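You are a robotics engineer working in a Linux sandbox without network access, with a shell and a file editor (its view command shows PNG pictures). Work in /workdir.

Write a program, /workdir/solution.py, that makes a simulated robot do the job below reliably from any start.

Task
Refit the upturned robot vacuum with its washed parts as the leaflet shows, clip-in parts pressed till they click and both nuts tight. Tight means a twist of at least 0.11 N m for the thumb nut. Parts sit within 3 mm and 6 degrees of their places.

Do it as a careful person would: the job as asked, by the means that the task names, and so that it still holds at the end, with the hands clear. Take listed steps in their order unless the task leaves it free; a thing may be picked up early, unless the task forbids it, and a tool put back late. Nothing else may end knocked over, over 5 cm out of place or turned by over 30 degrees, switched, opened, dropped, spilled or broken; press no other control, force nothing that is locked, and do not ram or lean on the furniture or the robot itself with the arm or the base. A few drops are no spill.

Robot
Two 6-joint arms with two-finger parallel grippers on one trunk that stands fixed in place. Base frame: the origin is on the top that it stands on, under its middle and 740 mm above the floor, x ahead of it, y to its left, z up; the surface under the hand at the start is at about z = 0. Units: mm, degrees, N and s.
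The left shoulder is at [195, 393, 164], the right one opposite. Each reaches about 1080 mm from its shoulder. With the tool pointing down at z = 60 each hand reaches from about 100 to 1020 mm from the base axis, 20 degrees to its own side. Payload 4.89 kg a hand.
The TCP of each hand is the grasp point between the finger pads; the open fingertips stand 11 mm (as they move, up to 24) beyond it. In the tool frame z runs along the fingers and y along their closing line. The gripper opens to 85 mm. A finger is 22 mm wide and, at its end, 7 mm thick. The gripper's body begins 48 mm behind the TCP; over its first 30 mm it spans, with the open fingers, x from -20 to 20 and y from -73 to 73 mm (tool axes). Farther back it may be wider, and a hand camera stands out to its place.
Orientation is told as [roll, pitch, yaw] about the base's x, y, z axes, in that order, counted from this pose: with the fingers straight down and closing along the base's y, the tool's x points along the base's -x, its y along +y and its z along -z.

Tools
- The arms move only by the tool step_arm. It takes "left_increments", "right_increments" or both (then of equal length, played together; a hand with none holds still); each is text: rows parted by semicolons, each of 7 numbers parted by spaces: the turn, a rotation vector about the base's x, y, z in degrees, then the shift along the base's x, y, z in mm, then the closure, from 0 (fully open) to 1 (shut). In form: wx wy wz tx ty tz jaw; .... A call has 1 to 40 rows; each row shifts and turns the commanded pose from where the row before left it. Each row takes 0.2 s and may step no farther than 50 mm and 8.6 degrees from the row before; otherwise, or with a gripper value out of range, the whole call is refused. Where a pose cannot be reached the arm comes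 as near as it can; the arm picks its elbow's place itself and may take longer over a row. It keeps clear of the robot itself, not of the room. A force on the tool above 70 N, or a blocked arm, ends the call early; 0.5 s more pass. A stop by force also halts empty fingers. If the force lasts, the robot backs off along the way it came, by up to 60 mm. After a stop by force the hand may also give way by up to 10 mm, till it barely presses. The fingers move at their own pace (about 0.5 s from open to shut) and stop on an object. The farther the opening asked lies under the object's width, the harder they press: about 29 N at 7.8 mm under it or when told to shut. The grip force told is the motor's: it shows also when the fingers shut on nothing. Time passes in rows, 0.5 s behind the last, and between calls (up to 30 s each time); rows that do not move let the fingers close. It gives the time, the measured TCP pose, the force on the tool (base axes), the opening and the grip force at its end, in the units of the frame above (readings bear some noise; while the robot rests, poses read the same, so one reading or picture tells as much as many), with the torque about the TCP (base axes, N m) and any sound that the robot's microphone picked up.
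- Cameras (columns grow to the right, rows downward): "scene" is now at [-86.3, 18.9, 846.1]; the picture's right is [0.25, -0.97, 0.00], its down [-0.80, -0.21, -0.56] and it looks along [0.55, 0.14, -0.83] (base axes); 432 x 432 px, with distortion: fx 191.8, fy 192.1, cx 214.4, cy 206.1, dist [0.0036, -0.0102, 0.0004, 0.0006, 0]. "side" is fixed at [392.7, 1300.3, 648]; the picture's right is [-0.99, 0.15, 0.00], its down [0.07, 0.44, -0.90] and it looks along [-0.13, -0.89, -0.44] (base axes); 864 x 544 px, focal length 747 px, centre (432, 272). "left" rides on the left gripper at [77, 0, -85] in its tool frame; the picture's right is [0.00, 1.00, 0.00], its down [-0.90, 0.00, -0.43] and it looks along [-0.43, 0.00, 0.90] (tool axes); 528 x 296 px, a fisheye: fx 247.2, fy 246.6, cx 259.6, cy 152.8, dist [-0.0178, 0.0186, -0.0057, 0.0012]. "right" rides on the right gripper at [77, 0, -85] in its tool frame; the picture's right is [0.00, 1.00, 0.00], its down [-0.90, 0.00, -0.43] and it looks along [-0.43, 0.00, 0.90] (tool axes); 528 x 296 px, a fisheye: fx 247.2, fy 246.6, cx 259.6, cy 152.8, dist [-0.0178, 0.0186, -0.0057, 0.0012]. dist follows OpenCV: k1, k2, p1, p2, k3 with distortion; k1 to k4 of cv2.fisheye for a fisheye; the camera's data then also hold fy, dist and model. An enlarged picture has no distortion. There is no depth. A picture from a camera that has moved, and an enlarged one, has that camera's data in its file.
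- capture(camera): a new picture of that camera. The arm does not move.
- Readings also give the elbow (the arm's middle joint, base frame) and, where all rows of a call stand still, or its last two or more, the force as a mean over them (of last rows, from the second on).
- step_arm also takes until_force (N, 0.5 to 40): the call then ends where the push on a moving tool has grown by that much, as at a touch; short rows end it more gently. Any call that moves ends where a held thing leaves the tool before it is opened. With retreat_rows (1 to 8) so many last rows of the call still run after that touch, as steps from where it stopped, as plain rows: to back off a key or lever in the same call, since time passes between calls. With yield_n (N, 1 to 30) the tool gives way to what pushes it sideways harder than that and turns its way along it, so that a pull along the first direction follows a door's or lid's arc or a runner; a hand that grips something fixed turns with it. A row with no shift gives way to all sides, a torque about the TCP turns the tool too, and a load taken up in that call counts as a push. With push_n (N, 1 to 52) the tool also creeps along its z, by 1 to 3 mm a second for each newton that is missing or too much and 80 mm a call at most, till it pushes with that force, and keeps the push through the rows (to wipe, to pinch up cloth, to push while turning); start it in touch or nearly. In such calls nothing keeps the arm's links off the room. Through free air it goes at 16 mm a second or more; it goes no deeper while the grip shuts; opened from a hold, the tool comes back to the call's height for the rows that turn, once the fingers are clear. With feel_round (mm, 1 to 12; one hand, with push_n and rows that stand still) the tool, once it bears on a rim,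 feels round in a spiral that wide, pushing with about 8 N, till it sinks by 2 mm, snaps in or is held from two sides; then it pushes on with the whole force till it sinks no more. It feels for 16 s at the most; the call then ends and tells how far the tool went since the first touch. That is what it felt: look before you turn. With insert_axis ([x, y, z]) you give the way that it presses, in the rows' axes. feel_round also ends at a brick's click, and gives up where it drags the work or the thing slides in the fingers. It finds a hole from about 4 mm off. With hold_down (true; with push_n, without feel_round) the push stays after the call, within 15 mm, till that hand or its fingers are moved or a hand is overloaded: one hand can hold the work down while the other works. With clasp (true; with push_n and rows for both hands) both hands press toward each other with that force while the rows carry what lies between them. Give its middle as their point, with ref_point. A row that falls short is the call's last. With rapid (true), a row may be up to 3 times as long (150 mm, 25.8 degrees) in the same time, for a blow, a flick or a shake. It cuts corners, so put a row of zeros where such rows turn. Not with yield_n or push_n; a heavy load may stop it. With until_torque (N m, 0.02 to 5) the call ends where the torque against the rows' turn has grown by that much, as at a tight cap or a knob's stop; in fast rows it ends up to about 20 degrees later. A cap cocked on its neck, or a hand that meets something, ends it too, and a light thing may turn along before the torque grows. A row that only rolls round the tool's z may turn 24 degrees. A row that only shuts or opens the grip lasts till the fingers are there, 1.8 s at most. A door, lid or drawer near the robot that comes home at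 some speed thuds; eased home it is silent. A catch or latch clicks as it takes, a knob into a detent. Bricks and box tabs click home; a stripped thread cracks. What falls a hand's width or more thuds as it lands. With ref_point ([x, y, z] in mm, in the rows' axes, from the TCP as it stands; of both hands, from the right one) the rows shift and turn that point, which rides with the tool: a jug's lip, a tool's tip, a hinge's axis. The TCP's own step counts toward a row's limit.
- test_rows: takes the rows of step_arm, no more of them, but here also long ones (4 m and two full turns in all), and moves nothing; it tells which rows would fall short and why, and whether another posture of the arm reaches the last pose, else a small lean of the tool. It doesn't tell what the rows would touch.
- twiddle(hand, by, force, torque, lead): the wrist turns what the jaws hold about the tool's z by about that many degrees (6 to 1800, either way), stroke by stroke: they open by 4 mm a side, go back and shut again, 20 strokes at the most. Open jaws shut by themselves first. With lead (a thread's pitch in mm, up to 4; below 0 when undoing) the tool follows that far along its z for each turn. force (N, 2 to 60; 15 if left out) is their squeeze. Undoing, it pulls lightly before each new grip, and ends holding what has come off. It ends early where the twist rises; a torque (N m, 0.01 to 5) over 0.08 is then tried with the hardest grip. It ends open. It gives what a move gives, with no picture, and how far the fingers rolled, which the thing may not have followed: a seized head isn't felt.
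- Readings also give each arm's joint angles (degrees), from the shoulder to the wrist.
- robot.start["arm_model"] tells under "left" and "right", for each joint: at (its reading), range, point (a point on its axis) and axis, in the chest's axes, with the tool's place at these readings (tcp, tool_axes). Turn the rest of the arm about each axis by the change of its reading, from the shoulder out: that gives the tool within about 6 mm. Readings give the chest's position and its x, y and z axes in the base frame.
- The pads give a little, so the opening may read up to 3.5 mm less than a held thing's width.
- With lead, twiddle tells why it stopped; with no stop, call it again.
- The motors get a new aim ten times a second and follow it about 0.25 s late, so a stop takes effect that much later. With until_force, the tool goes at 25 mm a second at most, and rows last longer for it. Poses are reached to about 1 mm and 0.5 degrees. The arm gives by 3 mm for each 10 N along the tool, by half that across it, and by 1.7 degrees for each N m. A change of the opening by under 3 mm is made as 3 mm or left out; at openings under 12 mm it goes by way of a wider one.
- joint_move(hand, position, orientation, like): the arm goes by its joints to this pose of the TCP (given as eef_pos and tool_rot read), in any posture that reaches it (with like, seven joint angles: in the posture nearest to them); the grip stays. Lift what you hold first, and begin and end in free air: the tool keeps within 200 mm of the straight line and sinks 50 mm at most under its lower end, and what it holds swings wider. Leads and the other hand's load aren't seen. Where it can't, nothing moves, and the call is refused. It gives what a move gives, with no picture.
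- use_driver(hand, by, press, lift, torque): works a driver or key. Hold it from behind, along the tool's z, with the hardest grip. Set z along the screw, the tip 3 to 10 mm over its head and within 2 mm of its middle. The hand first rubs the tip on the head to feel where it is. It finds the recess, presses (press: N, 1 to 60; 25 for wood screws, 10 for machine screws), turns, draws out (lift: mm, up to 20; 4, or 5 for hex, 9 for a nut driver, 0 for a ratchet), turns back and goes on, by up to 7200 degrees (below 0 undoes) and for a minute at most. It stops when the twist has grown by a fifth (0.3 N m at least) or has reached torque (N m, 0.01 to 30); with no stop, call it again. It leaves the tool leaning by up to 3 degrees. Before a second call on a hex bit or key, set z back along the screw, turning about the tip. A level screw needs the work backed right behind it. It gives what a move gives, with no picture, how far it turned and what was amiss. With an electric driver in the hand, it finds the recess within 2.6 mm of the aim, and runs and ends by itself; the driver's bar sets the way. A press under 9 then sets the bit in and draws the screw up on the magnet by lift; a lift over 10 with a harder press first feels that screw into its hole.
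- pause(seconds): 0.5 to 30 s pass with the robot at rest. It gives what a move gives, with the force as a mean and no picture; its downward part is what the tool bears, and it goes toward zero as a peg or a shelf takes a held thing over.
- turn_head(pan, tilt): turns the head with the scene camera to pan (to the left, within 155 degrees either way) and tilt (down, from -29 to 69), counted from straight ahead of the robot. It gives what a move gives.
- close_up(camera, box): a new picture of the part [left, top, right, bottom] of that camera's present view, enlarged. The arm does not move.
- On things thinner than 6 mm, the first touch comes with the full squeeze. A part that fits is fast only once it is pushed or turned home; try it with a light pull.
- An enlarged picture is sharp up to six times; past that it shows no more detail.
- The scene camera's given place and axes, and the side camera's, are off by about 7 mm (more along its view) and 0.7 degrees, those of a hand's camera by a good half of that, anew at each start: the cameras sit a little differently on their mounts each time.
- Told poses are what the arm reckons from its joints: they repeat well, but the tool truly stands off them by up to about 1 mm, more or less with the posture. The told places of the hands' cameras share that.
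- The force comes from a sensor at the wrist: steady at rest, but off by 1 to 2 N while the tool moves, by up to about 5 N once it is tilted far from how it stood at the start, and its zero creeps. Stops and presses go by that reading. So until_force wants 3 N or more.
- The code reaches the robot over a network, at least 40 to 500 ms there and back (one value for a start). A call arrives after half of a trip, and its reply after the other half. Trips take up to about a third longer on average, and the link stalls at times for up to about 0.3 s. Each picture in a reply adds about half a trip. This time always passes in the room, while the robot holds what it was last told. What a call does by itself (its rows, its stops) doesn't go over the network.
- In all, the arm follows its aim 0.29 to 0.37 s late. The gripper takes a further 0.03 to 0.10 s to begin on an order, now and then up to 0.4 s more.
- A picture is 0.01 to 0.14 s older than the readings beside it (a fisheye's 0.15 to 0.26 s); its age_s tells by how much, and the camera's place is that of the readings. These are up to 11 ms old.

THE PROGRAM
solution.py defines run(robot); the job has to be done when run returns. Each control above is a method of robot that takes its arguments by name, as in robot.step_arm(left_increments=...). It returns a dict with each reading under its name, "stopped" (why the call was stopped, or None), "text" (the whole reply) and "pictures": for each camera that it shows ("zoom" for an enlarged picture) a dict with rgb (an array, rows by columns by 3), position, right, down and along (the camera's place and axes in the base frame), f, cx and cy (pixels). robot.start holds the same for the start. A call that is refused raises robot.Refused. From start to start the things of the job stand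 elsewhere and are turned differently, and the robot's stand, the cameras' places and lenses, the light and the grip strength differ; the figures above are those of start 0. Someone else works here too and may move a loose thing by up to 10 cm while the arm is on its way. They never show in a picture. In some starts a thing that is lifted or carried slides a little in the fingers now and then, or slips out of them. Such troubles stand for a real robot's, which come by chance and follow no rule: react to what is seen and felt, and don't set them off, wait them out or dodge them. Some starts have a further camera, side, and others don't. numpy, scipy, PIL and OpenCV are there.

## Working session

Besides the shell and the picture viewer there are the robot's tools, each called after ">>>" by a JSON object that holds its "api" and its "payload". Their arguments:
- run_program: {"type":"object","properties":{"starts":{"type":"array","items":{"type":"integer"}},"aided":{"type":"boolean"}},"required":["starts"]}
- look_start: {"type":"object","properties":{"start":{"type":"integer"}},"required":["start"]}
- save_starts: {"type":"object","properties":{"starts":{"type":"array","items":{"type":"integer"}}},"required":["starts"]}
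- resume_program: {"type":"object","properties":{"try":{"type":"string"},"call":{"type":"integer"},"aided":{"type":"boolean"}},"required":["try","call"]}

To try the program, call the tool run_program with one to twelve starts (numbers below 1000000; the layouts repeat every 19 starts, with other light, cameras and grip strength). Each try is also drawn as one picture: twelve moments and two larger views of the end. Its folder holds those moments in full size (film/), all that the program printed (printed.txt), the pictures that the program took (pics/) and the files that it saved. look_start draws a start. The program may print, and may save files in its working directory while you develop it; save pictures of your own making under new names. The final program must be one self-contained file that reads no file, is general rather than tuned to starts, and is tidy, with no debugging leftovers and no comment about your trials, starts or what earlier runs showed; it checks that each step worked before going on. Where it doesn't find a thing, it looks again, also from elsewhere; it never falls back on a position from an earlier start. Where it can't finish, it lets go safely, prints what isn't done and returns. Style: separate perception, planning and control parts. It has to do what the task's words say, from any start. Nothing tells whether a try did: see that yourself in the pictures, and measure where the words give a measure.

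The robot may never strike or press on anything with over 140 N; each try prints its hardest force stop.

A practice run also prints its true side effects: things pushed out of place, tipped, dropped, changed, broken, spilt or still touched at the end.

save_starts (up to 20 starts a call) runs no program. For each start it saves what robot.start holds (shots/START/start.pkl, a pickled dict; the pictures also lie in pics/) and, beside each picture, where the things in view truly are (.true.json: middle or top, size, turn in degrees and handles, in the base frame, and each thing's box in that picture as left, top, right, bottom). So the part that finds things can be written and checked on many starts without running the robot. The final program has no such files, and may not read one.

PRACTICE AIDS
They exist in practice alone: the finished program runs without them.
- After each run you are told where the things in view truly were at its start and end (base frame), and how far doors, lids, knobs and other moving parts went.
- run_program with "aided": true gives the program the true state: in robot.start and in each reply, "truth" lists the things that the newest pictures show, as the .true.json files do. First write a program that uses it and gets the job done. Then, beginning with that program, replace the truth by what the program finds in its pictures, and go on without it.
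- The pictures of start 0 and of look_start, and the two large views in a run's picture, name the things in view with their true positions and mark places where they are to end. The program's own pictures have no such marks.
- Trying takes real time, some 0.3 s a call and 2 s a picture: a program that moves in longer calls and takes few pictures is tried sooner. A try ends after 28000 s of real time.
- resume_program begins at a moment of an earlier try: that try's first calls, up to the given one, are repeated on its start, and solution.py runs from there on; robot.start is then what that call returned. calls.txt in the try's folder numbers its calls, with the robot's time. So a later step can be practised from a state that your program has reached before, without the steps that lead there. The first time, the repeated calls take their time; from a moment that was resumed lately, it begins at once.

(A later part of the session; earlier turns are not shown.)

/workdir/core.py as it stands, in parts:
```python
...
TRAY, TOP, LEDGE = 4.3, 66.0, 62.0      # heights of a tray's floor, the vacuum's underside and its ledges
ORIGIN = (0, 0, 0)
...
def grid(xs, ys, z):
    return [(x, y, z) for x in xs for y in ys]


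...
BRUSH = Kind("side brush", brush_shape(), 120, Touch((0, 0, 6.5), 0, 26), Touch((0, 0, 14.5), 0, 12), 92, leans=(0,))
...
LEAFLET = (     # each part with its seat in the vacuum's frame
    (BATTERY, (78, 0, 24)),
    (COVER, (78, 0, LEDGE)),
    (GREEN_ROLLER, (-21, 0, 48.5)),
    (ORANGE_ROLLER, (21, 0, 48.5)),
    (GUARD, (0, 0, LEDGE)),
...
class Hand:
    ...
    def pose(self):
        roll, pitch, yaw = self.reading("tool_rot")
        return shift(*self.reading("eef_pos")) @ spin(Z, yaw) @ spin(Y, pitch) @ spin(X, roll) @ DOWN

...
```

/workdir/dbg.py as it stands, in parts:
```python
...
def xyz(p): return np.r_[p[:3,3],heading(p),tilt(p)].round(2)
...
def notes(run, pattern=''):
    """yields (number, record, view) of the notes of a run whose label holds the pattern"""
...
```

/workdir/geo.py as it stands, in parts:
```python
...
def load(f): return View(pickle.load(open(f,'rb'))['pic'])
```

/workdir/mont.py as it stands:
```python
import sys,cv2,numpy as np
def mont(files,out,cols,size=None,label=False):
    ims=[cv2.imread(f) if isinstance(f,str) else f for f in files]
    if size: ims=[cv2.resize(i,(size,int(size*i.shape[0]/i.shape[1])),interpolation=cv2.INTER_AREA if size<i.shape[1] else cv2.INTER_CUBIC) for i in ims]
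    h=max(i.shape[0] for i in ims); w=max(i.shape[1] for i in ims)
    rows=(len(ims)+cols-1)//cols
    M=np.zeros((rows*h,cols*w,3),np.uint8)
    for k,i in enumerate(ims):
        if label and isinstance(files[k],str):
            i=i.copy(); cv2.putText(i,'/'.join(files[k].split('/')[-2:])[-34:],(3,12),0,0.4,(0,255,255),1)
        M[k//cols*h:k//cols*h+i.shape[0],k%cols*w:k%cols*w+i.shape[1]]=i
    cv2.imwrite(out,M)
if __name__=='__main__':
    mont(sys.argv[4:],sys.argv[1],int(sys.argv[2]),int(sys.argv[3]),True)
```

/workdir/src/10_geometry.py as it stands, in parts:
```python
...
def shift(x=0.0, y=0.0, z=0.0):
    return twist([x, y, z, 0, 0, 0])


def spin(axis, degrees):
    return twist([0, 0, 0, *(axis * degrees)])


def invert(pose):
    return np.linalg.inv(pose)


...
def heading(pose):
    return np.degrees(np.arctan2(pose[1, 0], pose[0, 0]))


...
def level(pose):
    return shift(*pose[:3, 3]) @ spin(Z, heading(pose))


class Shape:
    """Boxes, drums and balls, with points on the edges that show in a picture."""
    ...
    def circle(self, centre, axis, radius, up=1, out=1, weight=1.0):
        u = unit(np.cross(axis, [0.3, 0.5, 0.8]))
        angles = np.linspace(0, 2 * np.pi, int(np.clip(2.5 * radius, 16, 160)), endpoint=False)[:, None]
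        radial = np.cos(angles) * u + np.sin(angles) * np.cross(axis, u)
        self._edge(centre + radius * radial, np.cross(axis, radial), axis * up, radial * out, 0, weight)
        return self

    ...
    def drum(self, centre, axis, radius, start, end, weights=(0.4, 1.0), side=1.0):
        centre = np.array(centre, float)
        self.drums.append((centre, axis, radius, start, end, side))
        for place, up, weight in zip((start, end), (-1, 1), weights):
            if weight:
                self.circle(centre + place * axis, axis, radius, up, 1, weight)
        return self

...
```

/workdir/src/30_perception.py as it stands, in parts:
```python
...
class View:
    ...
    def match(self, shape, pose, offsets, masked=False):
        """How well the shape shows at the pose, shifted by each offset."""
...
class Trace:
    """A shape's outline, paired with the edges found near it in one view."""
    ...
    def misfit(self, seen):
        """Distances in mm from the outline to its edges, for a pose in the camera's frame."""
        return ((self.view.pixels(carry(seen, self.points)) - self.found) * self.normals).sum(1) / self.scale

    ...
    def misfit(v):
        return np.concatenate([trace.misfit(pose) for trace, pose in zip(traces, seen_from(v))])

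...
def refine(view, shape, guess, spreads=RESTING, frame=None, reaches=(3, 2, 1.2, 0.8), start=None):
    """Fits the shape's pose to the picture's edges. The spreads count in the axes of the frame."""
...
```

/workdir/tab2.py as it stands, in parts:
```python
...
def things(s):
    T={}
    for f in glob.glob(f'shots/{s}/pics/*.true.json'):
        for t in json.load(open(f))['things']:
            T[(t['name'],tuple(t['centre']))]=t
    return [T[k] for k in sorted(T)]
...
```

View /tmp/m.png

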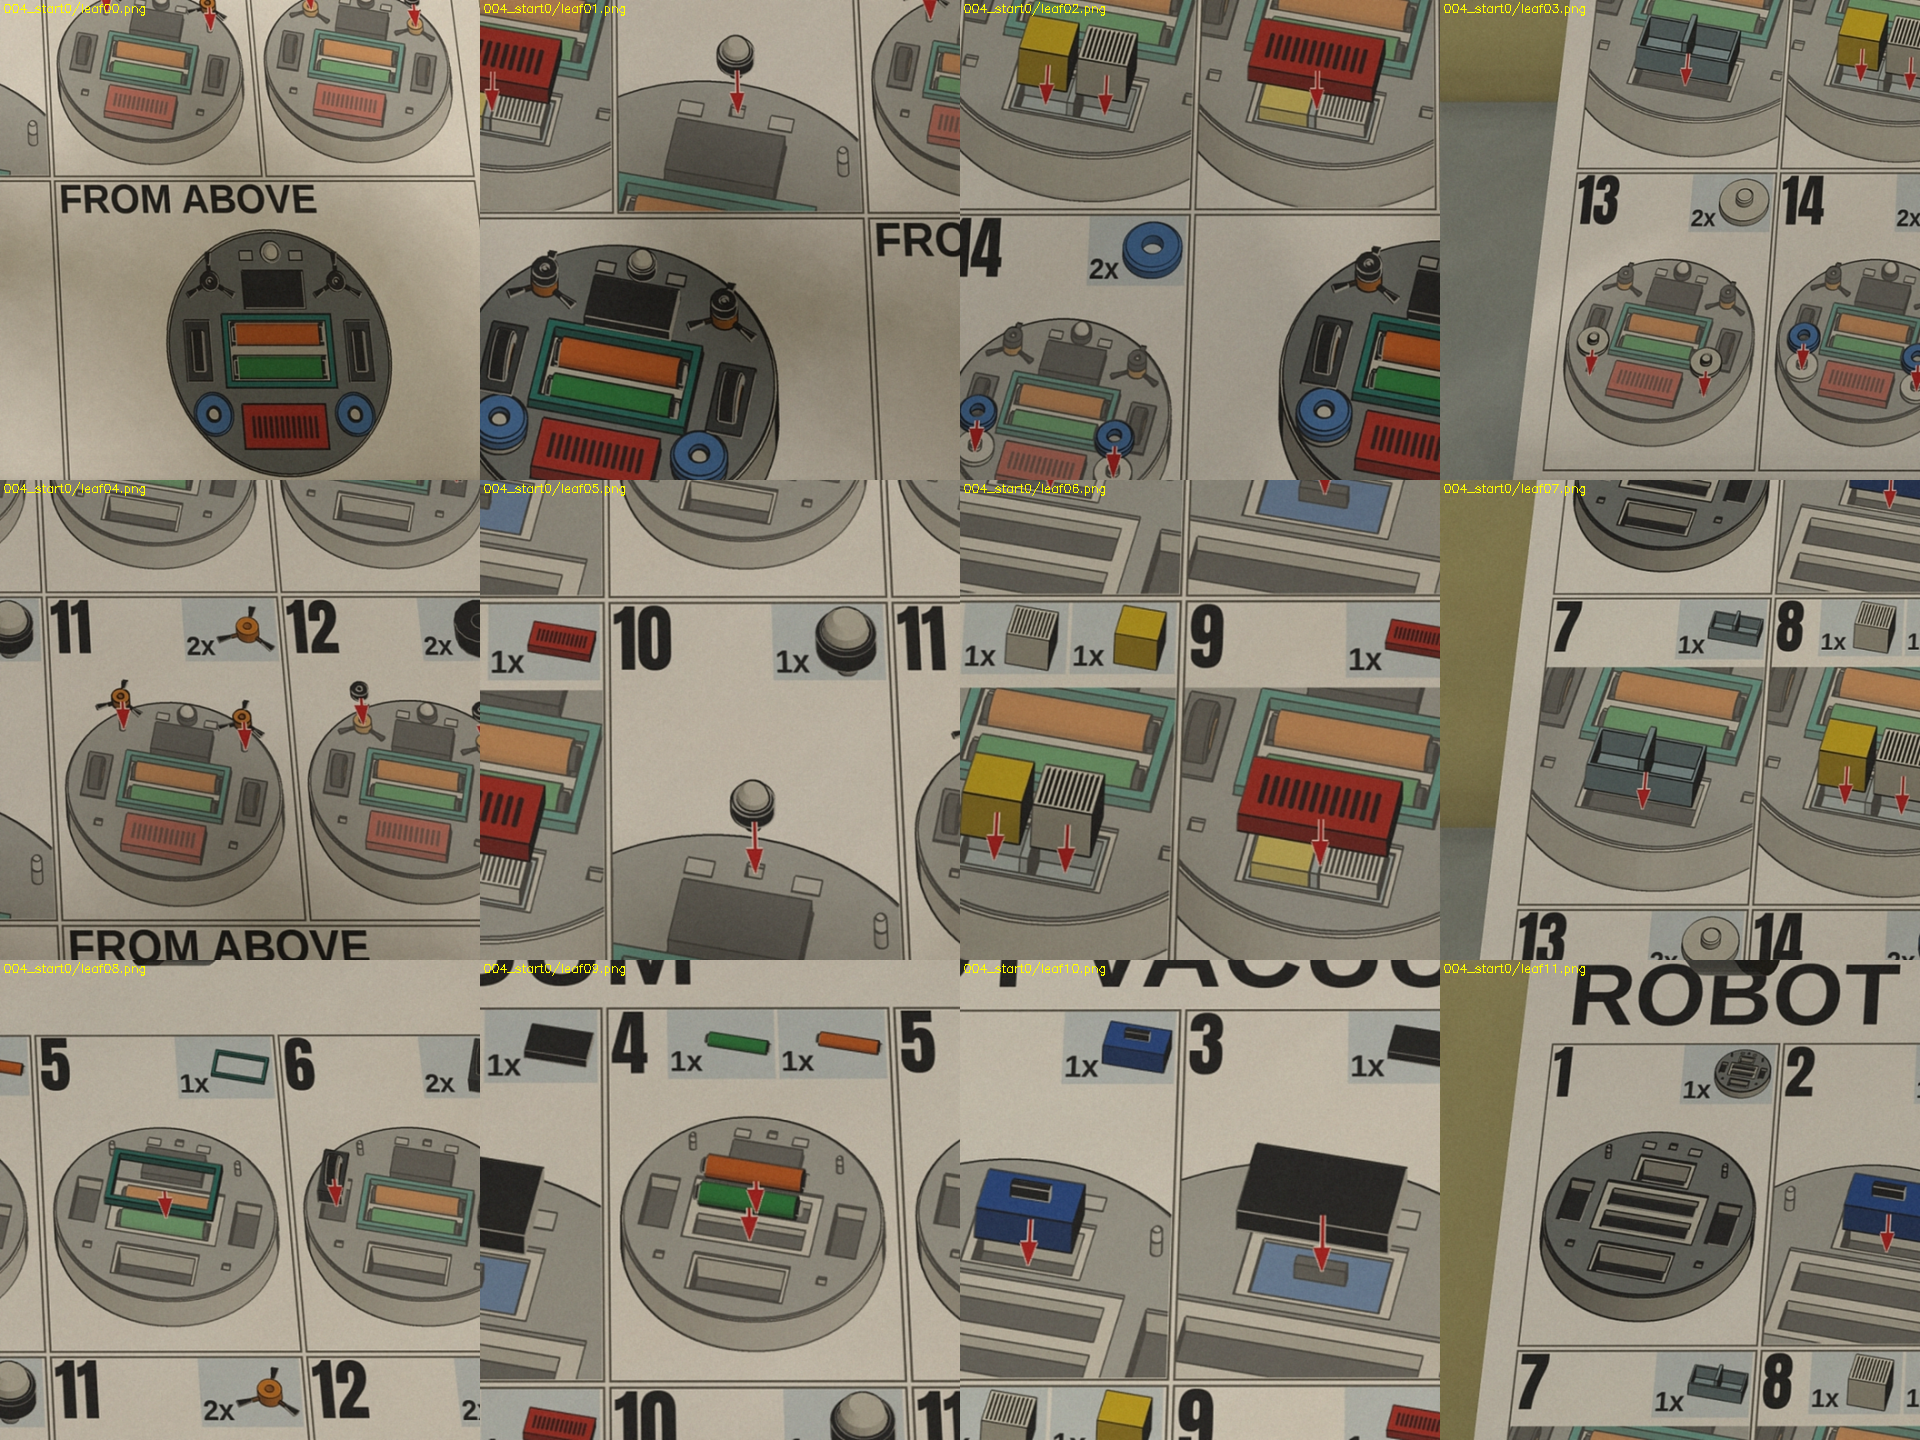

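```bash
cd /workdir && for s in 0 1 4; do echo "#### start $s"; grep -v -E "rough|spot|tool \[|between|anchor|\] held|calibration" runs/015_start$s/printed.txt | sed -n '/== roller guard/,/== castor/p' | cut -c1-150; done
```

```text
#### start 0
== roller guard (0, 0, 62.0) #137 t=246
  width 7.9 grip 28.1 slack [-0.43  0.03 -0.53] force [-0.5, 0.5, 0.6]
  in hand moved [-0.08  0.45 -0.38 -0.28 -0.05 -0.03] width 7.9
  over the seat [-0.34 -0.06 -0.78 -0.02 -0.15 -0.1 ]
  lowered True #150 [-0.4 -0.2  0.8 -0.  -0.1 -0.1] [-0.1, 0.9, 1.7] clicks 0 7.9
  pressed True #151 [-0.  -0.4  0.5  0.1 -0.1 -0. ] [-0.2, 1.2, 2.6] clicks 0 7.9
  [41] seated roller guard [360.8 100.2  62.9 179.9] tilt 0.1 s0.98 n167 c0.80
  seated off [ 0.2   0.17  0.39  0.01 -0.13 -0.06]
== drive module (0, -112, 39.4) #156 t=282
  width 18.0 grip 25.8 slack [ 0.24 -0.4   0.05] force [0.8, 0.0, 0.6]
  in hand moved [-0.28  0.39  1.73 -0.11  1.22  0.19] width 18.0
  over the seat [-0.49  0.4  -0.17  0.36  0.12  0.06]
  lowered True #173 [-0.6 -0.1  8.4  0.4  0.1  0.1] [1.0, 0.5, -4.2] clicks 0 18.0
  pressed False #174 [ 0.4  0.1 -0.5  0.4  0.6 -0. ] [-1.5, -2.3, 21.1] clicks 0 18.0
  [47] seated drive module [358.4 -11.7  45.9 179.6] tilt 0.3 s0.61 n30 c0.80
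  seated off [-2.05 -0.25  6.04 -0.33 -0.1  -0.38]
== drive module (0, 112, 39.4) #179 t=334
  width 18.0 grip 20.8 slack [-0.12 -0.54 -0.54] force [0.1, -0.7, 0.8]
  in hand moved [ 0.23  0.02  0.   -0.02 -0.08  0.04] width 18.0
  over the seat [ 0.05  0.59  0.01  0.22 -0.09  0.02]
  lowered True #193 [-0.1 -0.4 16.6  0.2  0.   0. ] [0.3, -0.4, -3.5] clicks 0 18.0
  pressed False #194 [ 0.2 -0.3  3.5  0.   0.1  0.1] [-4.3, -3.7, 9.6] clicks 0 18.0
  [53] seated drive module [357.1 212.3  42.9 177.2] tilt 0.2 s0.72 n32 c0.80
  seated off [-3.06 -0.03  3.09 -0.17 -0.14 -2.64]
== dust cup (-94, 0, 24) #199 t=372
  width 6.1 grip 27.9 slack [ 0.71 -0.12 -0.21] force [-0.3, -0.4, 0.7]
  in hand moved [-0.31  0.29 -0.02  0.07 -0.2   0.18] width 6.1
  over the seat [ 0.17  0.36  0.23 -0.07 -0.   -0.26]
  lowered True #213 [-0.1 -0.1  0.5 -0.1 -0.1 -0.3] [0.3, 0.3, 1.6] clicks 0 6.1
  pressed True #214 [ 0.1  0.4  0.5  0.  -0.2 -0.2] [-0.3, 0.1, 2.4] clicks 0 6.1
  [59] seated dust cup [266.9 100.7  24.4 179.7] tilt 0.1 s0.95 n133 c0.80
  seated off [ 0.33  0.29  0.13 -0.12  0.   -0.22]
== pleated filter (-94, -26, 27) #218 t=408
  width 36.0 grip 23.6 slack [ 0.02  0.67 -0.6 ] force [0.1, -0.3, 1.9]
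  in hand moved [-0.06 -0.09  0.06  0.12 -0.03  0.06] width 36.0
  over the seat [ 0.4  -0.09 -0.34 -0.27 -0.12 -0.09]
  lowered short 0.23799622330399473 False #231 [ 0.5  0.3  0.6 -0.2 -0.  -0.1] [0.2, -0.3, 2.3] clicks 0 36.0
  touched True #235 [ 0.   0.   0.6  0.   0.1 -0.1] [0.2, -0.6, 1.9] clicks 0 7.9
  pushed True #236 [ 0.1  0.4  0.5  0.   0.  -0. ] [0.6, 0.3, 2.9] clicks 0 7.6
  [65] seated pleated filter [266.9  74.6  28.2 179.7] tilt 0.5 s1.00 n48 c0.80
  seated off [ 0.42  0.26  0.32 -0.01 -0.5  -0.08]
== foam filter (-94, 26, 27) #239 t=454
  width 28.8 grip 4.9 slack [ 0.3  -0.14  0.37] force [-0.2, -0.4, 4.0]
  in hand moved [-17.49   0.41  12.06  -0.   -10.24   0.01] width 28.8
  over the seat [0.18 0.47 0.06 0.04 0.   0.12]
  lowered True #252 [-0.   0.5 32.9  0.   0.   0.1] [0.8, -0.3, 0.1] clicks 0 28.8
  pressed False #253 [ 0.3  1.4 18.2  0.2 -0.1  0. ] [2.0, 2.8, 5.1] clicks 0 28.8
  touched True #257 [ 0.2  0.1 26.3 -0.1  0.   0.1] [0.1, -0.9, 0.0] clicks 0 6.8
  pushed False #258 [ 0.1 -0.4 12.4  0.1 -0.   0.1] [-0.1, -3.6, 9.5] clicks 0 6.8
  [71] seated foam filter [265.6 125.4  27.4  -0.4] tilt 0.1 s0.44 n21 c0.80
  seated off [-0.92 -1.08 -0.23  0.07 -0.09 -0.18]
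== dust lid (-94, 0, 62.0) #261 t=500
  width 54.0 grip 23.2 slack [-0.42  0.57  0.58] force [1.2, -0.3, 0.9]
  in hand moved [ 0.25 -0.33  0.05  0.   -0.12  0.02] width 54.0
  over the seat [ 0.72 -0.05 -0.39  0.22 -0.   -0.14]
  lowered True #276 [ 0.4 -0.7  4.   0.4  0.1 -0.1] [0.9, -3.3, 3.0] clicks 0 54.0
  pressed False #277 [ 0.6 -0.3 -4.2  0.  -0.  -0.1] [-4.1, -5.8, 26.3] clicks 0 54.0
  [77] seated dust lid [266.8 100.6  60.7 179.7] tilt 0.2 s1.00 n77 c0.80
  seated off [ 0.36  0.07 -2.04  0.13 -0.13 -0.13]
== castor (127, 0, 49.6) #282 t=540
#### start 1
== roller guard (0, 0, 62.0) #154 t=274
  width 8.1 grip 43.8 slack [-0.85 -0.38  0.13] force [0.0, 0.3, 0.9]
  in hand moved [-0.31  0.28  0.21  0.15 -0.17  0.12] width 8.1
  over the seat [-0.02  0.1   0.22 -0.05 -0.26 -0.11]
  lowered True #167 [ 0.3  0.1  1.3 -0.  -0.3 -0.1] [-0.1, 0.1, 2.1] clicks 0 8.1
  pressed True #168 [ 0.6 -0.2  0.9  0.1 -0.3 -0. ] [-0.7, 0.3, 3.6] clicks 0 8.1
  [41] seated roller guard [ 360.8  100.8   63.  -179.8] tilt 0.1 s0.97 n164 c0.80
  seated off [ 0.13 -0.01  1.03 -0.06 -0.08  0.18]
== drive module (0, -112, 39.4) #173 t=311
  width 18.0 grip 34.1 slack [ 0.11 -0.27 -1.01] force [-0.5, 0.5, 0.9]
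  in hand moved [-0.39  0.38  0.01  0.   -0.12  0.04] width 18.0
  over the seat [-0.3  -0.31  0.49 -0.2  -0.22 -0.06]
  lowered True #190 [-0.1  0.2 15.5 -0.2 -0.3 -0.1] [0.5, 1.2, -4.2] clicks 0 18.0
  pressed False #191 [ 0.1  0.1  3.2 -0.3 -0.2 -0.1] [-2.3, -1.8, 9.4] clicks 0 18.0
  [47] seated drive module [358.5 -11.7  44.2  -2.2] tilt 0.1 s0.74 n35 c0.80
  seated off [-1.96 -0.18  4.41 -0.05 -0.09 -2.23]
== drive module (0, 112, 39.4) #196 t=364
  width 18.0 grip 33.9 slack [-0.09  0.92 -0.44] force [0.2, -0.1, 1.2]
  in hand moved [-0.03  0.37  0.01 -0.04  0.    0.03] width 18.0
  over the seat [ 0.13 -0.59 -0.09 -0.26 -0.19 -0.27]
  lowered True #210 [-0.2  0.3 15.5 -0.2 -0.3 -0.3] [0.7, 0.2, -4.8] clicks 0 18.0
  pressed False #211 [ 0.2  0.2  2.5 -0.3 -0.1 -0.3] [-0.6, -0.9, 9.2] clicks 0 18.0
  [53] seated drive module [359.3 212.7  44.3   0.9] tilt 0.2 s0.79 n41 c0.80
  seated off [-0.77  0.23  4.46  0.18 -0.04  0.85]
== dust cup (-94, 0, 24) #216 t=402
  width 6.0 grip 42.2 slack [-0.07  0.5  -0.77] force [0.1, -0.4, 0.2]
  in hand moved [ 0.2  -0.02 -0.08  0.01 -0.12 -0.06] width 6.0
  over the seat [-0.21  0.48 -0.02  0.19 -0.32 -0.23]
  lowered True #233 [-0.4  0.2  0.3  0.1 -0.3 -0.2] [0.0, 0.4, 0.8] clicks 0 6.0
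  pressed True #234 [-0.1  0.7  0.3  0.2 -0.3 -0.2] [0.2, 0.4, 1.9] clicks 0 6.0
  [60] seated dust cup [266.2 101.6  25.5  -0. ] tilt 0.7 s0.98 n135 c0.80
  seated off [-0.17  1.14  1.16  0.55  0.43 -0.03]
== pleated filter (-94, -26, 27) #238 t=443
  width 36.0 grip 43.4 slack [0.32 0.59 0.24] force [0.1, -0.2, 0.3]
  in hand moved [-0.59  0.38  0.03  0.04 -0.24  0.07] width 36.0
  over the seat [ 0.16  0.02 -0.05 -0.16  0.26  0.02]
  lowered True #254 [ 0.6 -0.3  0.7 -0.2  0.3  0. ] [0.3, -0.1, 1.4] clicks 0 36.0
  pressed True #255 [1.  0.7 0.6 0.  0.1 0. ] [-0.3, 0.2, 1.5] clicks 0 36.0
  [66] seated pleated filter [265.9  70.8  35.1 178.9] tilt 0.2 s0.79 n39 c0.80
  seated off [-0.06 -3.82  7.51 -0.14 -0.16 -1.05]
== foam filter (-94, 26, 27) #260 t=487
  width 28.5 grip 5.1 slack [ 0.72 -0.67 -0.3 ] force [-0.2, 0.4, 3.0]
  in hand moved [-16.43  -0.2   24.29  -0.02  -3.48  -0.16] width 28.5
  over the seat [ 0.45 -0.6   0.33  0.28  0.03 -0.13]
  lowered True #287 [ 0.8  0.1 25.9  0.3  0.  -0.1] [-0.3, 0.1, 0.0] clicks 0 28.5
  pressed False #288 [ 0.5  0.6  9.9  0.5 -0.1 -0.1] [0.8, 1.9, 5.3] clicks 0 28.5
  touched True #292 [ 0.5 -0.3 27.2 -0.1 -0.4  0. ] [-0.1, -0.3, 0.2] clicks 0 8.1
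  pushed False #293 [ 0.2 -0.5 12.6 -0.  -0.4  0. ] [-0.6, -2.6, 7.8] clicks 0 8.1
  [76] seated foam filter [266.1 125.6  28.3 179.9] tilt 0.1 s0.37 n18 c0.80
  seated off [ 0.25 -0.85  0.79  0.06  0.05  0.  ]
== dust lid (-94, 0, 62.0) #296 t=556
  width 54.0 grip 35.8 slack [ 0.28 -0.25  0.77] force [-0.1, -0.1, 1.2]
  in hand moved [-0.06  0.39  0.01 -0.02 -0.03  0.19] width 54.0
  over the seat [ 0.31  0.59 -0.2   0.03 -0.08 -0.08]
  lowered True #312 [-0.1 -0.7  4.3 -0.4  0.  -0.1] [0.2, 0.1, -0.1] clicks 0 54.0
  pressed False #313 [-0.2  0.2 -2.5 -0.6 -0.1 -0.1] [-4.0, -6.3, 25.2] clicks 0 54.0
  [82] seated dust lid [ 265.9  100.6   59.4 -179.7] tilt 0.3 s1.00 n73 c0.80
  seated off [-0.04  0.02 -2.94  0.25  0.08  0.35]
== castor (127, 0, 49.6) #318 t=599
#### start 4
== roller guard (0, 0, 62.0) #161 t=288
  width 8.2 grip 45.1 slack [-0.19  0.43  0.06] force [0.1, 0.0, 0.5]
  in hand moved [-0.49  0.58 -0.08 -0.07 -0.05  0.22] width 8.2
  over the seat [-0.52 -0.39 -0.23  0.07 -0.15 -0.06]
  lowered True #174 [ 0.1 -0.5  1.1  0.1 -0.1 -0.1] [0.3, 0.6, 1.2] clicks 0 8.2
  pressed True #175 [ 0.3 -0.6  0.7  0.1 -0.1  0. ] [-0.4, 0.8, 3.6] clicks 0 8.2
  [41] seated roller guard [ 309.5   50.7   63.2 -179.8] tilt 0.1 s0.95 n161 c0.80
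  seated off [-0.14 -0.58  0.63 -0.04 -0.14  0.13]
== drive module (0, -112, 39.4) #180 t=328
  width 18.0 grip 35.2 slack [ 0.08  0.2  -0.35] force [0.1, -0.5, -0.5]
  in hand moved [ 0.34  0.12  0.    0.01 -0.1  -0.  ] width 18.0
  over the seat [-0.69 -0.14 -0.63 -0.01 -0.1   0.  ]
  lowered True #195 [ 0.2  0.1 15.7 -0.  -0.2  0. ] [0.6, 0.5, -4.2] clicks 0 18.0
  pressed False #196 [ 0.   0.2  2.  -0.1 -0.   0. ] [-2.5, -1.1, 9.7] clicks 0 18.0
  [47] seated drive module [306.3 -62.5  45.1  -0.7] tilt 0.1 s0.79 n37 c0.80
  seated off [-2.92 -0.46  5.63 -0.04 -0.14 -0.73]
== drive module (0, 112, 39.4) #201 t=380
  width 18.0 grip 33.7 slack [-0.15  0.6  -0.23] force [-0.4, 0.4, 0.4]
  in hand moved [ 0.32  0.15  0.   -0.    0.02  0.02] width 18.0
  over the seat [-0.69  0.3  -0.31 -0.2  -0.08  0.18]
  lowered True #215 [ 0.1  0.4 15.4 -0.2 -0.2  0.2] [0.4, 0.6, -4.7] clicks 0 18.0
  pressed False #216 [ 0.3  0.3  2.7 -0.2  0.   0.2] [-1.4, -1.4, 9.1] clicks 0 18.0
  [53] seated drive module [308.  161.9  46.7   0. ] tilt 0.1 s0.93 n48 c0.80
  seated off [-1.12  0.06  6.89 -0.01 -0.05  0.08]
== dust cup (-94, 0, 24) #221 t=418
  width 6.1 grip 43.4 slack [-0.08 -0.26 -0.88] force [-0.6, 0.3, 0.1]
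  in hand moved [-0.27 -0.28  0.18  0.02 -0.33  0.02] width 6.1
  over the seat [-0.04  0.37  0.5   0.08  0.27 -0.21]
  lowered True #234 [-0.1  0.5  0.8  0.1  0.3 -0.2] [0.6, 0.5, 1.2] clicks 0 6.1
  pressed True #235 [-0.1  0.7  0.6  0.1 -0.  -0.1] [0.4, 0.0, 2.4] clicks 0 6.1
  [59] seated dust cup [215.2  47.6  24.7  -1.4] tilt 3.0 s0.85 n119 c0.80
  seated off [-0.4  -2.24  0.65 -3.   -0.08 -1.38]
== pleated filter (-94, -26, 27) #239 t=456
  width 36.0 grip 44.5 slack [0.55 0.05 0.26] force [-0.5, 1.2, 0.0]
  in hand moved [-0.58  0.66  0.01 -0.08 -0.1   0.02] width 36.0
  over the seat [ 0.08  0.14 -0.11 -0.   -0.12  0.08]
  lowered True #252 [-0.   0.6  1.3 -0.  -0.1  0.1] [0.0, 0.7, 0.9] clicks 0 36.0
  pressed True #253 [ 0.5  1.1  1.1 -0.  -0.1  0.1] [0.1, -0.1, 2.6] clicks 0 36.0
  [65] seated pleated filter [ 215.6   25.6   28.  -179.9] tilt 0.7 s1.00 n50 c0.80
  seated off [0.56 1.6  0.61 0.71 0.19 0.13]
== foam filter (-94, 26, 27) #257 t=496
  width 28.6 grip 4.6 slack [-0.56 -0.4  -0.46] force [0.6, 0.6, 2.5]
  in hand moved [ 1.33  0.19 -3.43 -0.36 -0.57 -0.05] width 28.6
  over the seat [-0.39 -0.17 -0.22  0.07 -0.24  0.2 ]
  lowered short 4.251736877340605 False #270 [ 0.3  0.3  5.2  0.2 -0.2  0.2] [0.7, -0.7, 3.4] clicks 0 28.6
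  touched False #274 [ 0.   0.7 -4.6  0.1  0.1  0. ] [0.1, 0.3, 1.4] clicks 0 8.2
  pushed False #275 [  0.3   0.9 -16.6   0.1   0.1  -0.1] [-2.1, -2.6, 15.4] clicks 0 8.2
  [71] seated foam filter [215.3  76.7  28.  180. ] tilt 0.5 s1.00 n48 c0.80
  seated off [ 0.18  0.69  0.69 -0.04 -0.52  0.01]
== dust lid (-94, 0, 62.0) #278 t=551
  width 54.1 grip 36.5 slack [0.15 1.02 0.28] force [0.8, 0.4, 0.4]
  in hand moved [-0.49  0.65  2.44  0.04 -2.04 -0.2 ] width 54.1
  over the seat [-0.65  0.37  0.21  0.04 -0.24  0.09]
  lowered True #291 [-0.2  0.4 -0.2  0.  -0.1  0.1] [0.3, -0.2, 2.3] clicks 0 54.1
  pressed True #292 [ 0.1 -0.1 -2.7  0.2 -0.2  0.1] [0.8, 0.9, 0.9] clicks 0 54.1
  [77] seated dust lid [215.   49.9  59.4 179.8] tilt 0.4 s0.97 n65 c0.80
  seated off [-0.04 -0.08 -2.85  0.31  0.16 -0.24]
== castor (127, 0, 49.6) #296 t=590
```

```bash
cd /workdir && cat tab2.py; python3 - <<'EOF'
import json,glob,numpy as np
for s in range(19):
    T={}
    for f in glob.glob('shots/%d/pics/*.true.json'%s):
        j=json.load(open(f))
        for t in (j if isinstance(j,list) else j['things']):
            T[t['name']]=t
    if s==0: 
        for k,t in T.items(): print(k,{a:b for a,b in t.items() if a not in('name','box')})
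EOF
```

```text
import json,glob,pickle,numpy as np
def things(s):
    T={}
    for f in glob.glob(f'shots/{s}/pics/*.true.json'):
        for t in json.load(open(f))['things']:
            T[(t['name'],tuple(t['centre']))]=t
    return [T[k] for k in sorted(T)]
if __name__=='__main__':
  for s in range(19):
    st=pickle.load(open(f'shots/{s}/start.pkl','rb'))
    o=''
    for t in things(s):
        if t['name'] in('battery cover','battery pack','drive module'):
            c=np.array(t['centre'][:2]); o+=' %s(%d,%d) L%3d R%3d |'%(t['name'][-5:],*c,np.linalg.norm(c-[60,420]),np.linalg.norm(c-[60,-420]))
    print(s,o, st['arm_model']['left']['point'][0],len(things(s)))
robot vacuum {'centre': [360.0, 100.0, 46.0], 'size': [310.0, 310.0, 92.0], 'yaw': -90.0, 'tilt': 0, 'foot_top_z': [0.0, 92.0]}
battery pack {'centre': [282.0, 527.0, 28.0], 'size': [70.0, 36.0, 48.0], 'yaw': -99.0, 'tilt': 0, 'foot_top_z': [4.0, 53.0]}
orange roller {'centre': [392.0, 474.0, 18.0], 'size': [128.0, 28.0, 28.0], 'yaw': -99.0, 'tilt': 0, 'foot_top_z': [4.0, 32.0]}
green roller {'centre': [337.0, 483.0, 18.0], 'size': [128.0, 28.0, 28.0], 'yaw': -99.0, 'tilt': 0, 'foot_top_z': [4.0, 32.0]}
side brush {'centre': [384.0, 348.0, 11.0], 'size': [68.0, 59.0, 15.0], 'yaw': -99.0, 'tilt': 0, 'foot_top_z': [4.0, 19.0]}
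dust cup {'centre': [485.0, -176.0, 31.0], 'size': [104.0, 44.0, 54.0], 'yaw': -94.0, 'tilt': 0, 'foot_top_z': [4.0, 58.0]}
foam filter {'centre': [407.0, -146.0, 29.0], 'size': [44.0, 36.0, 49.0], 'yaw': -94.0, 'tilt': 0, 'foot_top_z': [4.0, 53.0]}
pleated filter {'centre': [401.0, -231.0, 29.0], 'size': [44.0, 36.0, 49.0], 'yaw': -94.0, 'tilt': 0, 'foot_top_z': [4.0, 53.0]}
mop pad {'centre': [222.0, -265.0, 10.0], 'size': [54.0, 54.0, 12.0], 'yaw': -94.0, 'tilt': 0, 'foot_top_z': [4.0, 16.0]}
battery cover {'centre': [224.0, 531.0, 12.0], 'size': [84.0, 48.0, 16.0], 'yaw': -99.0, 'tilt': 0, 'foot_top_z': [4.0, 21.0]}
drive module {'centre': [224.0, 373.0, 30.0], 'size': [34.0, 76.0, 52.0], 'yaw': -99.0, 'tilt': 0, 'foot_top_z': [4.0, 57.0]}
castor {'centre': [311.0, -226.0, 24.0], 'size': [28.0, 28.0, 40.0], 'yaw': -94.0, 'tilt': 0, 'foot_top_z': [4.0, 44.0]}
roller guard {'centre': [474.0, 461.0, 11.0], 'size': [152.0, 92.0, 14.0], 'yaw': -99.0, 'tilt': 0, 'foot_top_z': [4.0, 18.0]}
```

```bash
cd /workdir && sed -n '/== mop disc (-79, -97/,$p' runs/015_start4/printed.txt | cut -c1-170 | head -70; sed -n '/== mop pad (-79, 97/,$p' runs/015_start0/printed.txt | cut -c1-170 | head -20
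```

```text
== mop disc (-79, -97, 48.75) #400 t=1089
  [114] rough mop disc [ 280.3 -362.1    3.7    0. ] tilt 0.0 s0.78 n68 c0.67
  [115] spot mop disc [ 278.8 -362.3    4.2    0. ] tilt 0.0 s0.83 n70 c0.77
  tool [ 278.8 -362.3   54.6 -180. ] lean 0 right
  [116] between mop disc [ 278.7 -362.5    3.8    0. ] tilt 0.0 s0.94 n58 c0.63
  width 18.0 grip 30.0 slack [-0.   -0.1   0.36] force [0.3, 0.6, 1.0]
  [117] held mop disc [262.5 -47.3 127.4  -0.3] tilt 40.0 s0.93 n28 c0.74
  in hand moved [-13.18   0.04 -15.78   0.02 -39.9    0.01] width 18.0
  [118] anchor [309.1  49.5   0.6  -0.2] tilt 0.0 s0.82 n110 c0.80
  over the seat [-0.14  0.05  0.76 -0.25  0.2  -0.23]
  lowered short 8.199112918973299 True #414 [-0.1  0.  23.8 -0.3  0.2 -0.2] [0.2, -0.6, 1.7] clicks 0 18.0
  touched True #418 [ 0.5  0.2 18.  -0.3 -0.1 -0.3] [0.5, 0.0, 1.0] clicks 0 23.5
  pushed True #419 [ 1.1  0.8 15.3 -0.1  0.  -0.3] [0.9, 1.1, 1.6] clicks 0 23.5
  [119] seated mop disc [228.2 -47.3  50.6  -0.2] tilt 0.1 s0.23 n17 c0.80
  seated off [-1.55 -0.02  1.27  0.07 -0.09 -0.  ]
== mop disc (-79, 97, 48.75) #422 t=1130
  [120] rough mop disc [ 270.3 -204.1    3.6    0. ] tilt 0.0 s0.67 n57 c0.82
  [121] spot mop disc [ 269.2 -202.5    4.1    0. ] tilt 0.0 s0.92 n79 c0.87
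  tool [ 269.2 -202.5   54.5 -180. ] lean 0 right
  [122] between mop disc [ 269.2 -202.6    4.2    0. ] tilt 0.0 s0.92 n56 c0.70
  width 18.0 grip 31.9 slack [ 0.06 -0.22  0.19] force [0.8, 0.8, 0.7]
  [123] held mop disc [250.6 146.7 112.5  -0.5] tilt 0.1 s0.98 n46 c0.59
  in hand moved [-0.34 -0.01 -0.01 -0.    0.04 -0.  ] width 18.0
  [124] anchor [309.2  49.6   0.4  -0.3] tilt 0.0 s0.85 n110 c0.80
  over the seat [-0.08 -0.17  0.28 -0.1   0.04 -0.16]
  lowered True #435 [ 0.2  0.1  2.3 -0.1  0.  -0.2] [-0.6, 1.3, 0.7] clicks 0 18.0
  pressed True #436 [ 0.4 -0.2 -0.5 -0.1  0.  -0.2] [0.3, 0.7, 0.6] clicks 0 18.0
  [125] seated mop disc [230.9 146.8  49.9  -0.3] tilt 0.0 s0.98 n71 c0.80
  seated off [ 0.09 -0.21  0.77  0.04  0.01  0.  ]
== mop pad (-79, -97, 74) #440 t=1164
  [126] rough mop pad [ 187.1 -243.9    3.7    0. ] tilt 0.0 s0.79 n95 c0.59
Traceback (most recent call last):
  File "solution.py", line 1262, in run
    job.step(kind, seat)
    ~~~~~~~~^^^^^^^^^^^^
  File "solution.py", line 1219, in step
    self.take(kind)
    ~~~~~~~~~^^^^^^
  File "solution.py", line 1103, in take
    hand, part, hold = self.plan_take(kind, pose)
                       ~~~~~~~~~~~~~~^^^^^^^^^^^^
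  File "solution.py", line 1085, in plan_take
    raise Setback(f"no hand reaches the {kind.name}")
<run_path>.Setback: no hand reaches the mop pad

  [127] trouble [0. 0. 0. 0.] tilt 0.0 s0.00 n0 c1.00
== mop pad (-79, 97, 74) #468 t=1181
  [128] rough mop pad [ 192.7 -332.5    4.     0. ] tilt 0.0 s0.72 n86 c0.69
Traceback (most recent call last):
  File "solution.py", line 1262, in run
    job.step(kind, seat)
    ~~~~~~~~^^^^^^^^^^^^
  File "solution.py", line 1219, in step
    self.take(kind)
    ~~~~~~~~~^^^^^^
  File "solution.py", line 1103, in take
    hand, part, hold = self.plan_take(kind, pose)
                       ~~~~~~~~~~~~~~^^^^^^^^^^^^
  File "solution.py", line 1085, in plan_take
    raise Setback(f"no hand reaches the {kind.name}")
<run_path>.Setback: no hand reaches the mop pad

  [129] trouble [0. 0. 0. 0.] tilt 0.0 s0.00 n0 c1.00
== mop pad (-79, 97, 74) #434 t=953
  [128] rough mop pad [ 224.1 -261.8    4.6    0. ] tilt 0.0 s0.86 n101 c0.59
  [129] spot mop pad [ 222.2 -265.3    4.2    0. ] tilt 0.0 s0.73 n85 c0.59
  tool [ 222.2 -265.3   26.5 -120. ] lean 0 left
  blocked 40.2328288646205
  [130] spot mop pad [ 222.  -265.5    4.1   -0. ] tilt 0.1 s0.72 n83 c0.60
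  tool [ 222.  -265.5   26.3 -120. ] lean 0 left
  blocked 40.86430277954301
  [131] spot mop pad [ 222.  -265.4    4.1   -0. ] tilt 0.0 s0.71 n82 c0.60
  tool [ 222.  -265.4   26.4 -120. ] lean 0 left
  blocked 41.204016487858155
  [132] spot mop pad [ 221.7 -265.6    4.     0. ] tilt 0.1 s0.72 n83 c0.60
  tool [ 221.7 -265.6   26.3 -120. ] lean 0 left
  blocked 40.738931921269995
  [133] spot mop pad [ 221.4 -265.6    4.2    0. ] tilt 0.0 s0.73 n85 c0.62
  tool [ 221.4 -265.6   26.5 -120. ] lean 0 left
  blocked 41.7482141055247
  [134] spot mop pad [ 221.3 -265.6    4.2   -0. ] tilt 0.0 s0.72 n85 c0.67
  tool [ 221.3 -265.6   26.4 -120. ] lean 0 left
  blocked 41.3620886685876
```

```bash
cd /workdir && python3 mont.py /tmp/m.png 4 450 runs/015_start4/n11{6,7,9}.jpg runs/015_start4/n127.jpg runs/015_start0/n129.jpg runs/015_start1/n073.jpg runs/015_start1/n074.jpg runs/015_start4/n069.jpg; ls runs/015_start4/film; python3 - <<'EOF'
from tab2 import *
for s in range(19):
    o=''
    for t in things(s):
        c=np.array(t['centre'][:2]); L=np.linalg.norm(c-[60,420]); R=np.linalg.norm(c-[60,-420])
        if t['name'] in('mop pad',) or L<215: o+=' %s(%d,%d) L%3d R%3d |'%(t['name'][-5:],*c,L,R)
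    print(s,o)
EOF
```

```text
00_0s.png
01_38s.png
02_76s.png
03_119s.png
04_176s.png
05_249s.png
06_354s.png
07_487s.png
08_680s.png
09_844s.png
10_1049s.png
11_1216s.png
0  cover(224,531) L198 R965 | odule(224,373) L170 R809 | odule(234,438) L174 R875 | p pad(222,-265) L703 R224 | p pad(227,-175) L617 R296 |
1  cover(205,482) L157 R913 |  pack(262,489) L213 R931 | odule(234,393) L176 R831 | odule(237,327) L199 R767 | p pad(246,-173) L621 R309 | p pad(247,-263) L708 R244 |
2  cover(215,533) L191 R965 | odule(244,444) L185 R883 | odule(247,378) L191 R819 | p pad(239,-224) L668 R265 | p pad(243,-134) L583 R339 |
3  cover(211,391) L153 R824 |  pack(269,398) L210 R844 | odule(238,302) L213 R743 | p pad(231,-292) L732 R213 | p pad(236,-382) L821 R180 |
4  cover(180,430) L120 R858 |  pack(238,435) L178 R873 | odule(205,274) L205 R708 | odule(205,340) L165 R773 | p pad(185,-243) L674 R216 | p pad(190,-333) L764 R156 |
5  cover(205,491) L161 R922 | odule(226,335) L186 R773 | odule(228,401) L169 R838 | p pad(237,-177) L622 R300 | p pad(241,-267) L710 R237 |
6  cover(218,402) L159 R837 | odule(237,311) L207 R752 | p pad(224,-361) L798 R174 | p pad(225,-271) L710 R222 |
7  cover(230,480) L180 R915 | odule(255,390) L197 R833 | p pad(241,-185) L631 R296 | p pad(242,-275) L718 R232 |
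8  cover(218,402) L159 R837 | odule(237,310) L208 R751 | p pad(227,-280) L719 R217 | p pad(229,-370) L807 R176 |
9  cover(207,408) L147 R840 |  pack(265,411) L205 R855 | odule(229,317) L197 R756 | p pad(220,-371) L807 R167 | p pad(227,-281) L720 R217 |
10  cover(224,383) L168 R819 | p pad(248,-355) L797 R198 | p pad(248,-265) L710 R243 |
11  cover(204,532) L182 R962 | odule(227,375) L172 R812 | odule(228,441) L169 R877 | p pad(221,-133) L575 R329 | p pad(227,-223) L664 R258 |
12  cover(196,486) L151 R916 |  pack(253,495) L207 R935 | odule(228,398) L169 R835 | odule(233,332) L194 R771 | p pad(248,-255) L700 R250 | p pad(248,-165) L614 R316 |
13  cover(214,404) L154 R838 |  pack(272,409) L212 R855 | odule(240,314) L208 R755 | p pad(224,-379) L815 R169 | p pad(226,-289) L728 R211 |
14  cover(213,390) L155 R824 |  pack(271,396) L212 R842 | p pad(232,-276) L716 R224 | p pad(233,-366) L804 R181 |
15  cover(199,435) L139 R866 |  pack(256,446) L197 R887 | odule(233,348) L187 R787 | p pad(229,-245) L686 R243 | p pad(231,-335) L774 R190 |
16  cover(208,389) L151 R822 |  pack(265,399) L206 R844 | p pad(234,-368) L806 R181 | p pad(235,-278) L719 R225 |
17  cover(215,397) L156 R831 |  pack(273,399) L214 R846 | odule(235,305) L209 R745 | p pad(224,-358) L795 R175 | p pad(225,-268) L707 R224 |
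18  cover(180,530) L162 R957 |  pack(238,535) L211 R971 | odule(205,374) L152 R807 | odule(205,440) L146 R872 | p pad(186,-227) L659 R230 | p pad(189,-137) L571 R311 |
```

View /tmp/m.png

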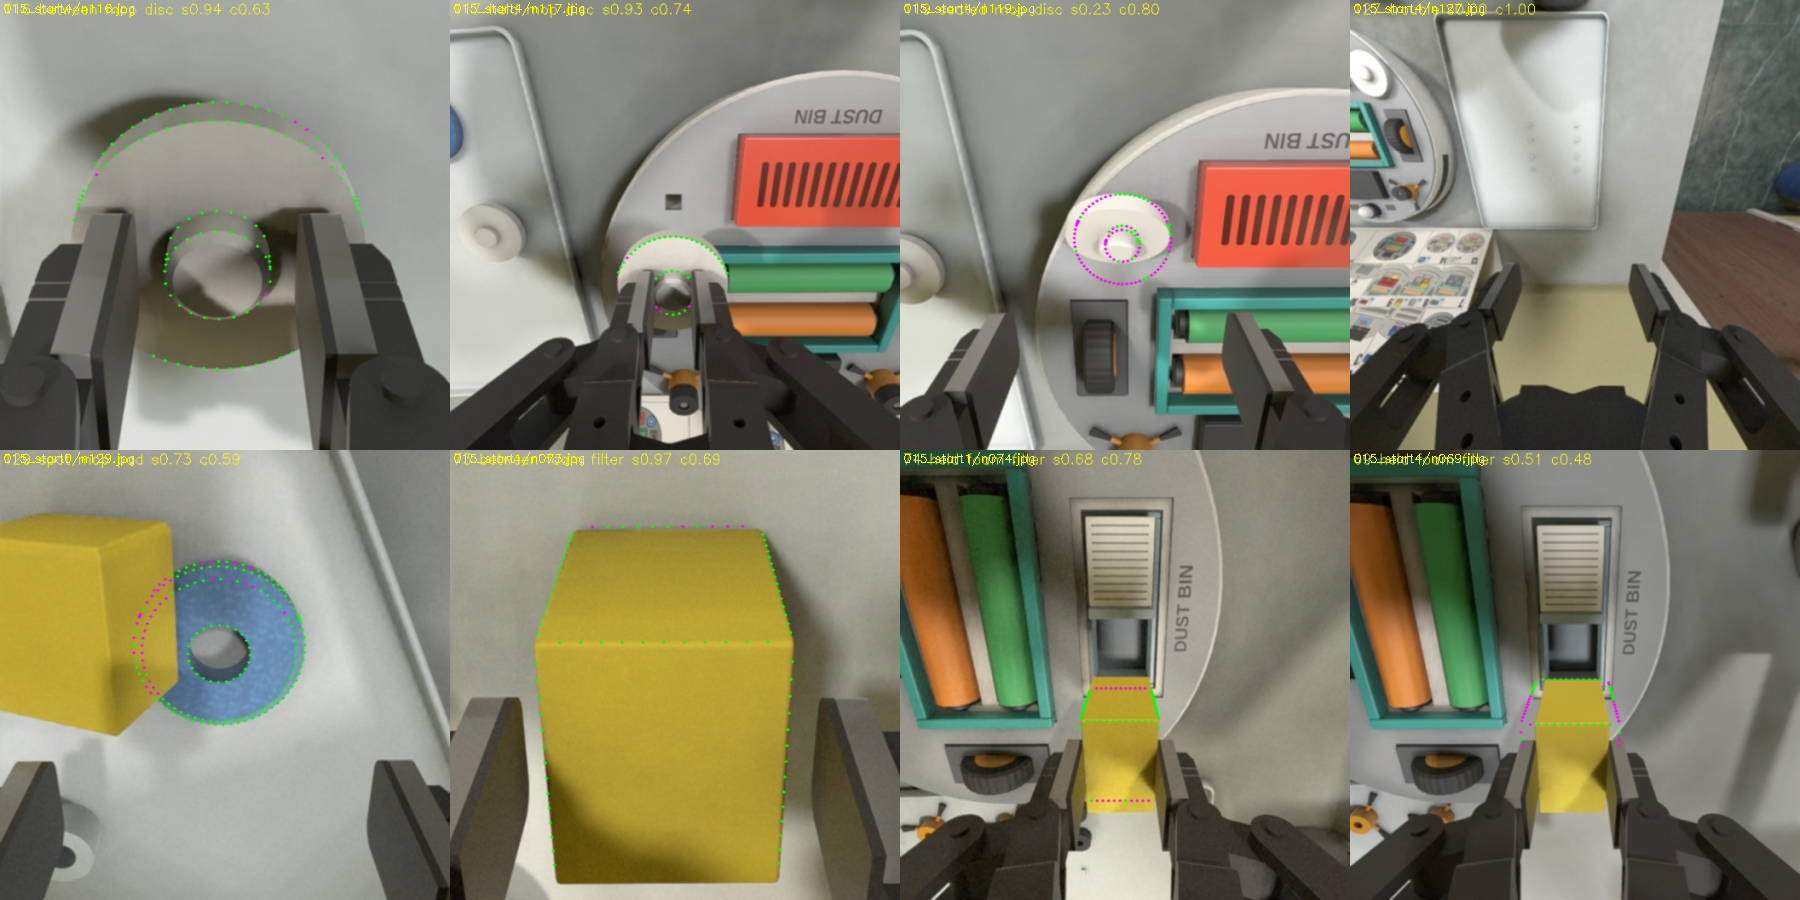

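```bash
cd /workdir && cat > t_bias.py <<'EOF'
from dbg import *
import collections
K={k.name:k for k,_ in LEAFLET}
D=collections.defaultdict(list)
for s in (0,1,4):
    for n,r,v in notes('runs/015_start%d'%s,'between'):
        if r['support']<.5: continue
        k=K[r['label'][8:]]
        g=level(r['pose']); g[2,3]=TRAY
        f=refine(v,k.shape,r['pose'],np.array([5,5,5,.05,.05,5]),reaches=(2,1.2,.8,.6))
        t=Trace(v,k.shape,f.pose,.8); m=t.misfit(invert(v.camera)@f.pose)
        D[k.name].append((f.pose[2,3],np.sqrt((t.weights*np.minimum(m**2,.8**2)).sum()/t.weights.sum()),f.support))
for k,a in D.items():
    a=np.array(a); print('%-15s z'%k,a[:,0],'rms',a[:,1],'s',a[:,2])
EOF
python3 t_bias.py
python3 - <<'EOF'
from dbg import *
K={k.name:k for k,_ in LEAFLET}
NUT2=Shape().drum(ORIGIN,Z,12.55,0,12,(.4,1)).circle(12*Z,Z,4.4,out=-1)
for s in (0,4):
    for n,r,v in notes('runs/015_start%d'%s,'seated (thumb|side)'):
        seat=r['pose'].copy()
        b=shift(*seat[:2,3],66)@spin(Z,heading(r['vacuum']))
        if 'thumb' in r['label']:
            f=refine(v,NUT2,r['pose'],np.array([3,3,5,.1,.1,.1]),reaches=(2,1.2,.8,.6)); print(s,n,'nut',xyz(invert(r['vacuum'])@f.pose),f.support)
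            b=shift(*f.pose[:2,3],66)
        best=max(((v.match(BRUSH.shape,b@spin(Z,a),np.array(grid([-1,0,1],[-1,0,1],0))).max(),a) for a in range(-60,60,2)))
        print(s,n,r['label'],'brush yaw',best)
EOF
```

```text
battery pack    z [5.15 5.38 4.69] rms [0.18 0.12 0.11] s [0.98 0.98 1.  ]
battery cover   z [4.58 4.72 4.61] rms [0.03 0.03 0.11] s [0.8 1.  1. ]
green roller    z [5.68 5.51 5.64] rms [0.14 0.1  0.16] s [0.95 1.   0.96]
orange roller   z [5.6  5.21 5.77] rms [0.12 0.17 0.15] s [0.96 0.96 0.97]
roller guard    z [4.27 4.05 4.65] rms [0.32 0.35 0.36] s [0.94 0.92 0.94]
drive module    z [6.6  6.04 5.88 5.97 5.32 5.08] rms [0.3  0.27 0.26 0.28 0.29 0.31] s [0.82 0.81 0.83 0.8  0.83 0.72]
dust cup        z [4.85 4.72 4.83] rms [0.16 0.17 0.15] s [0.99 0.99 0.98]
pleated filter  z [5.   4.22 3.93] rms [0.09 0.11 0.1 ] s [0.99 0.99 0.99]
foam filter     z [4.54 4.19 4.33] rms [0.14 0.12 0.14] s [0.95 0.98 0.96]
dust lid        z [1.69 1.56 3.62] rms [0.21 0.21 0.28] s [0.99 0.93 0.86]
castor          z [3.72 3.59 3.27] rms [0.11 0.1  0.11] s [0.94 0.99 0.96]
side brush      z [4.5  4.35 4.52 4.73 4.18 4.31] rms [0.15 0.14 0.12 0.1  0.13 0.11] s [0.97 0.97 0.98 1.   0.98 1.  ]
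thumb nut       z [8.4  7.95 8.46 8.38 8.29 8.05] rms [0.14 0.15 0.17 0.15 0.16 0.18] s [0.95 0.95 0.92 0.96 0.94 0.9 ]
mop disc        z [4.26 4.28 4.11 4.03 3.71 4.18] rms [0.08 0.09 0.07 0.07 0.09 0.08] s [0.96 0.84 0.94 0.97 0.94 0.92]
mop pad         z [4.19 3.94 4.06] rms [0.17 0.19 0.18] s [0.86 0.85 0.84]
0 89 seated side brush brush yaw (np.float64(0.5776752271908402), 0)
0 95 seated side brush brush yaw (np.float64(0.6377622076766285), 0)
0 102 nut [ 88.91 -90.32  79.61   0.     0.36] 0.9669438541590514
0 102 seated thumb nut brush yaw (np.float64(0.24758995048316165), 0)
4 89 seated side brush brush yaw (np.float64(0.5747845301323544), 2)
4 95 seated side brush brush yaw (np.float64(0.6101325844378397), 0)
4 102 nut [ 88.28 -89.5   79.38   0.     0.29] 0.9890109890109889
4 102 seated thumb nut brush yaw (np.float64(0.25062553639537505), 0)
4 113 nut [89.25 89.27 79.45  0.    0.27] 0.9557189406048167
4 113 seated thumb nut brush yaw (np.float64(0.2556487978775864), 0)
```

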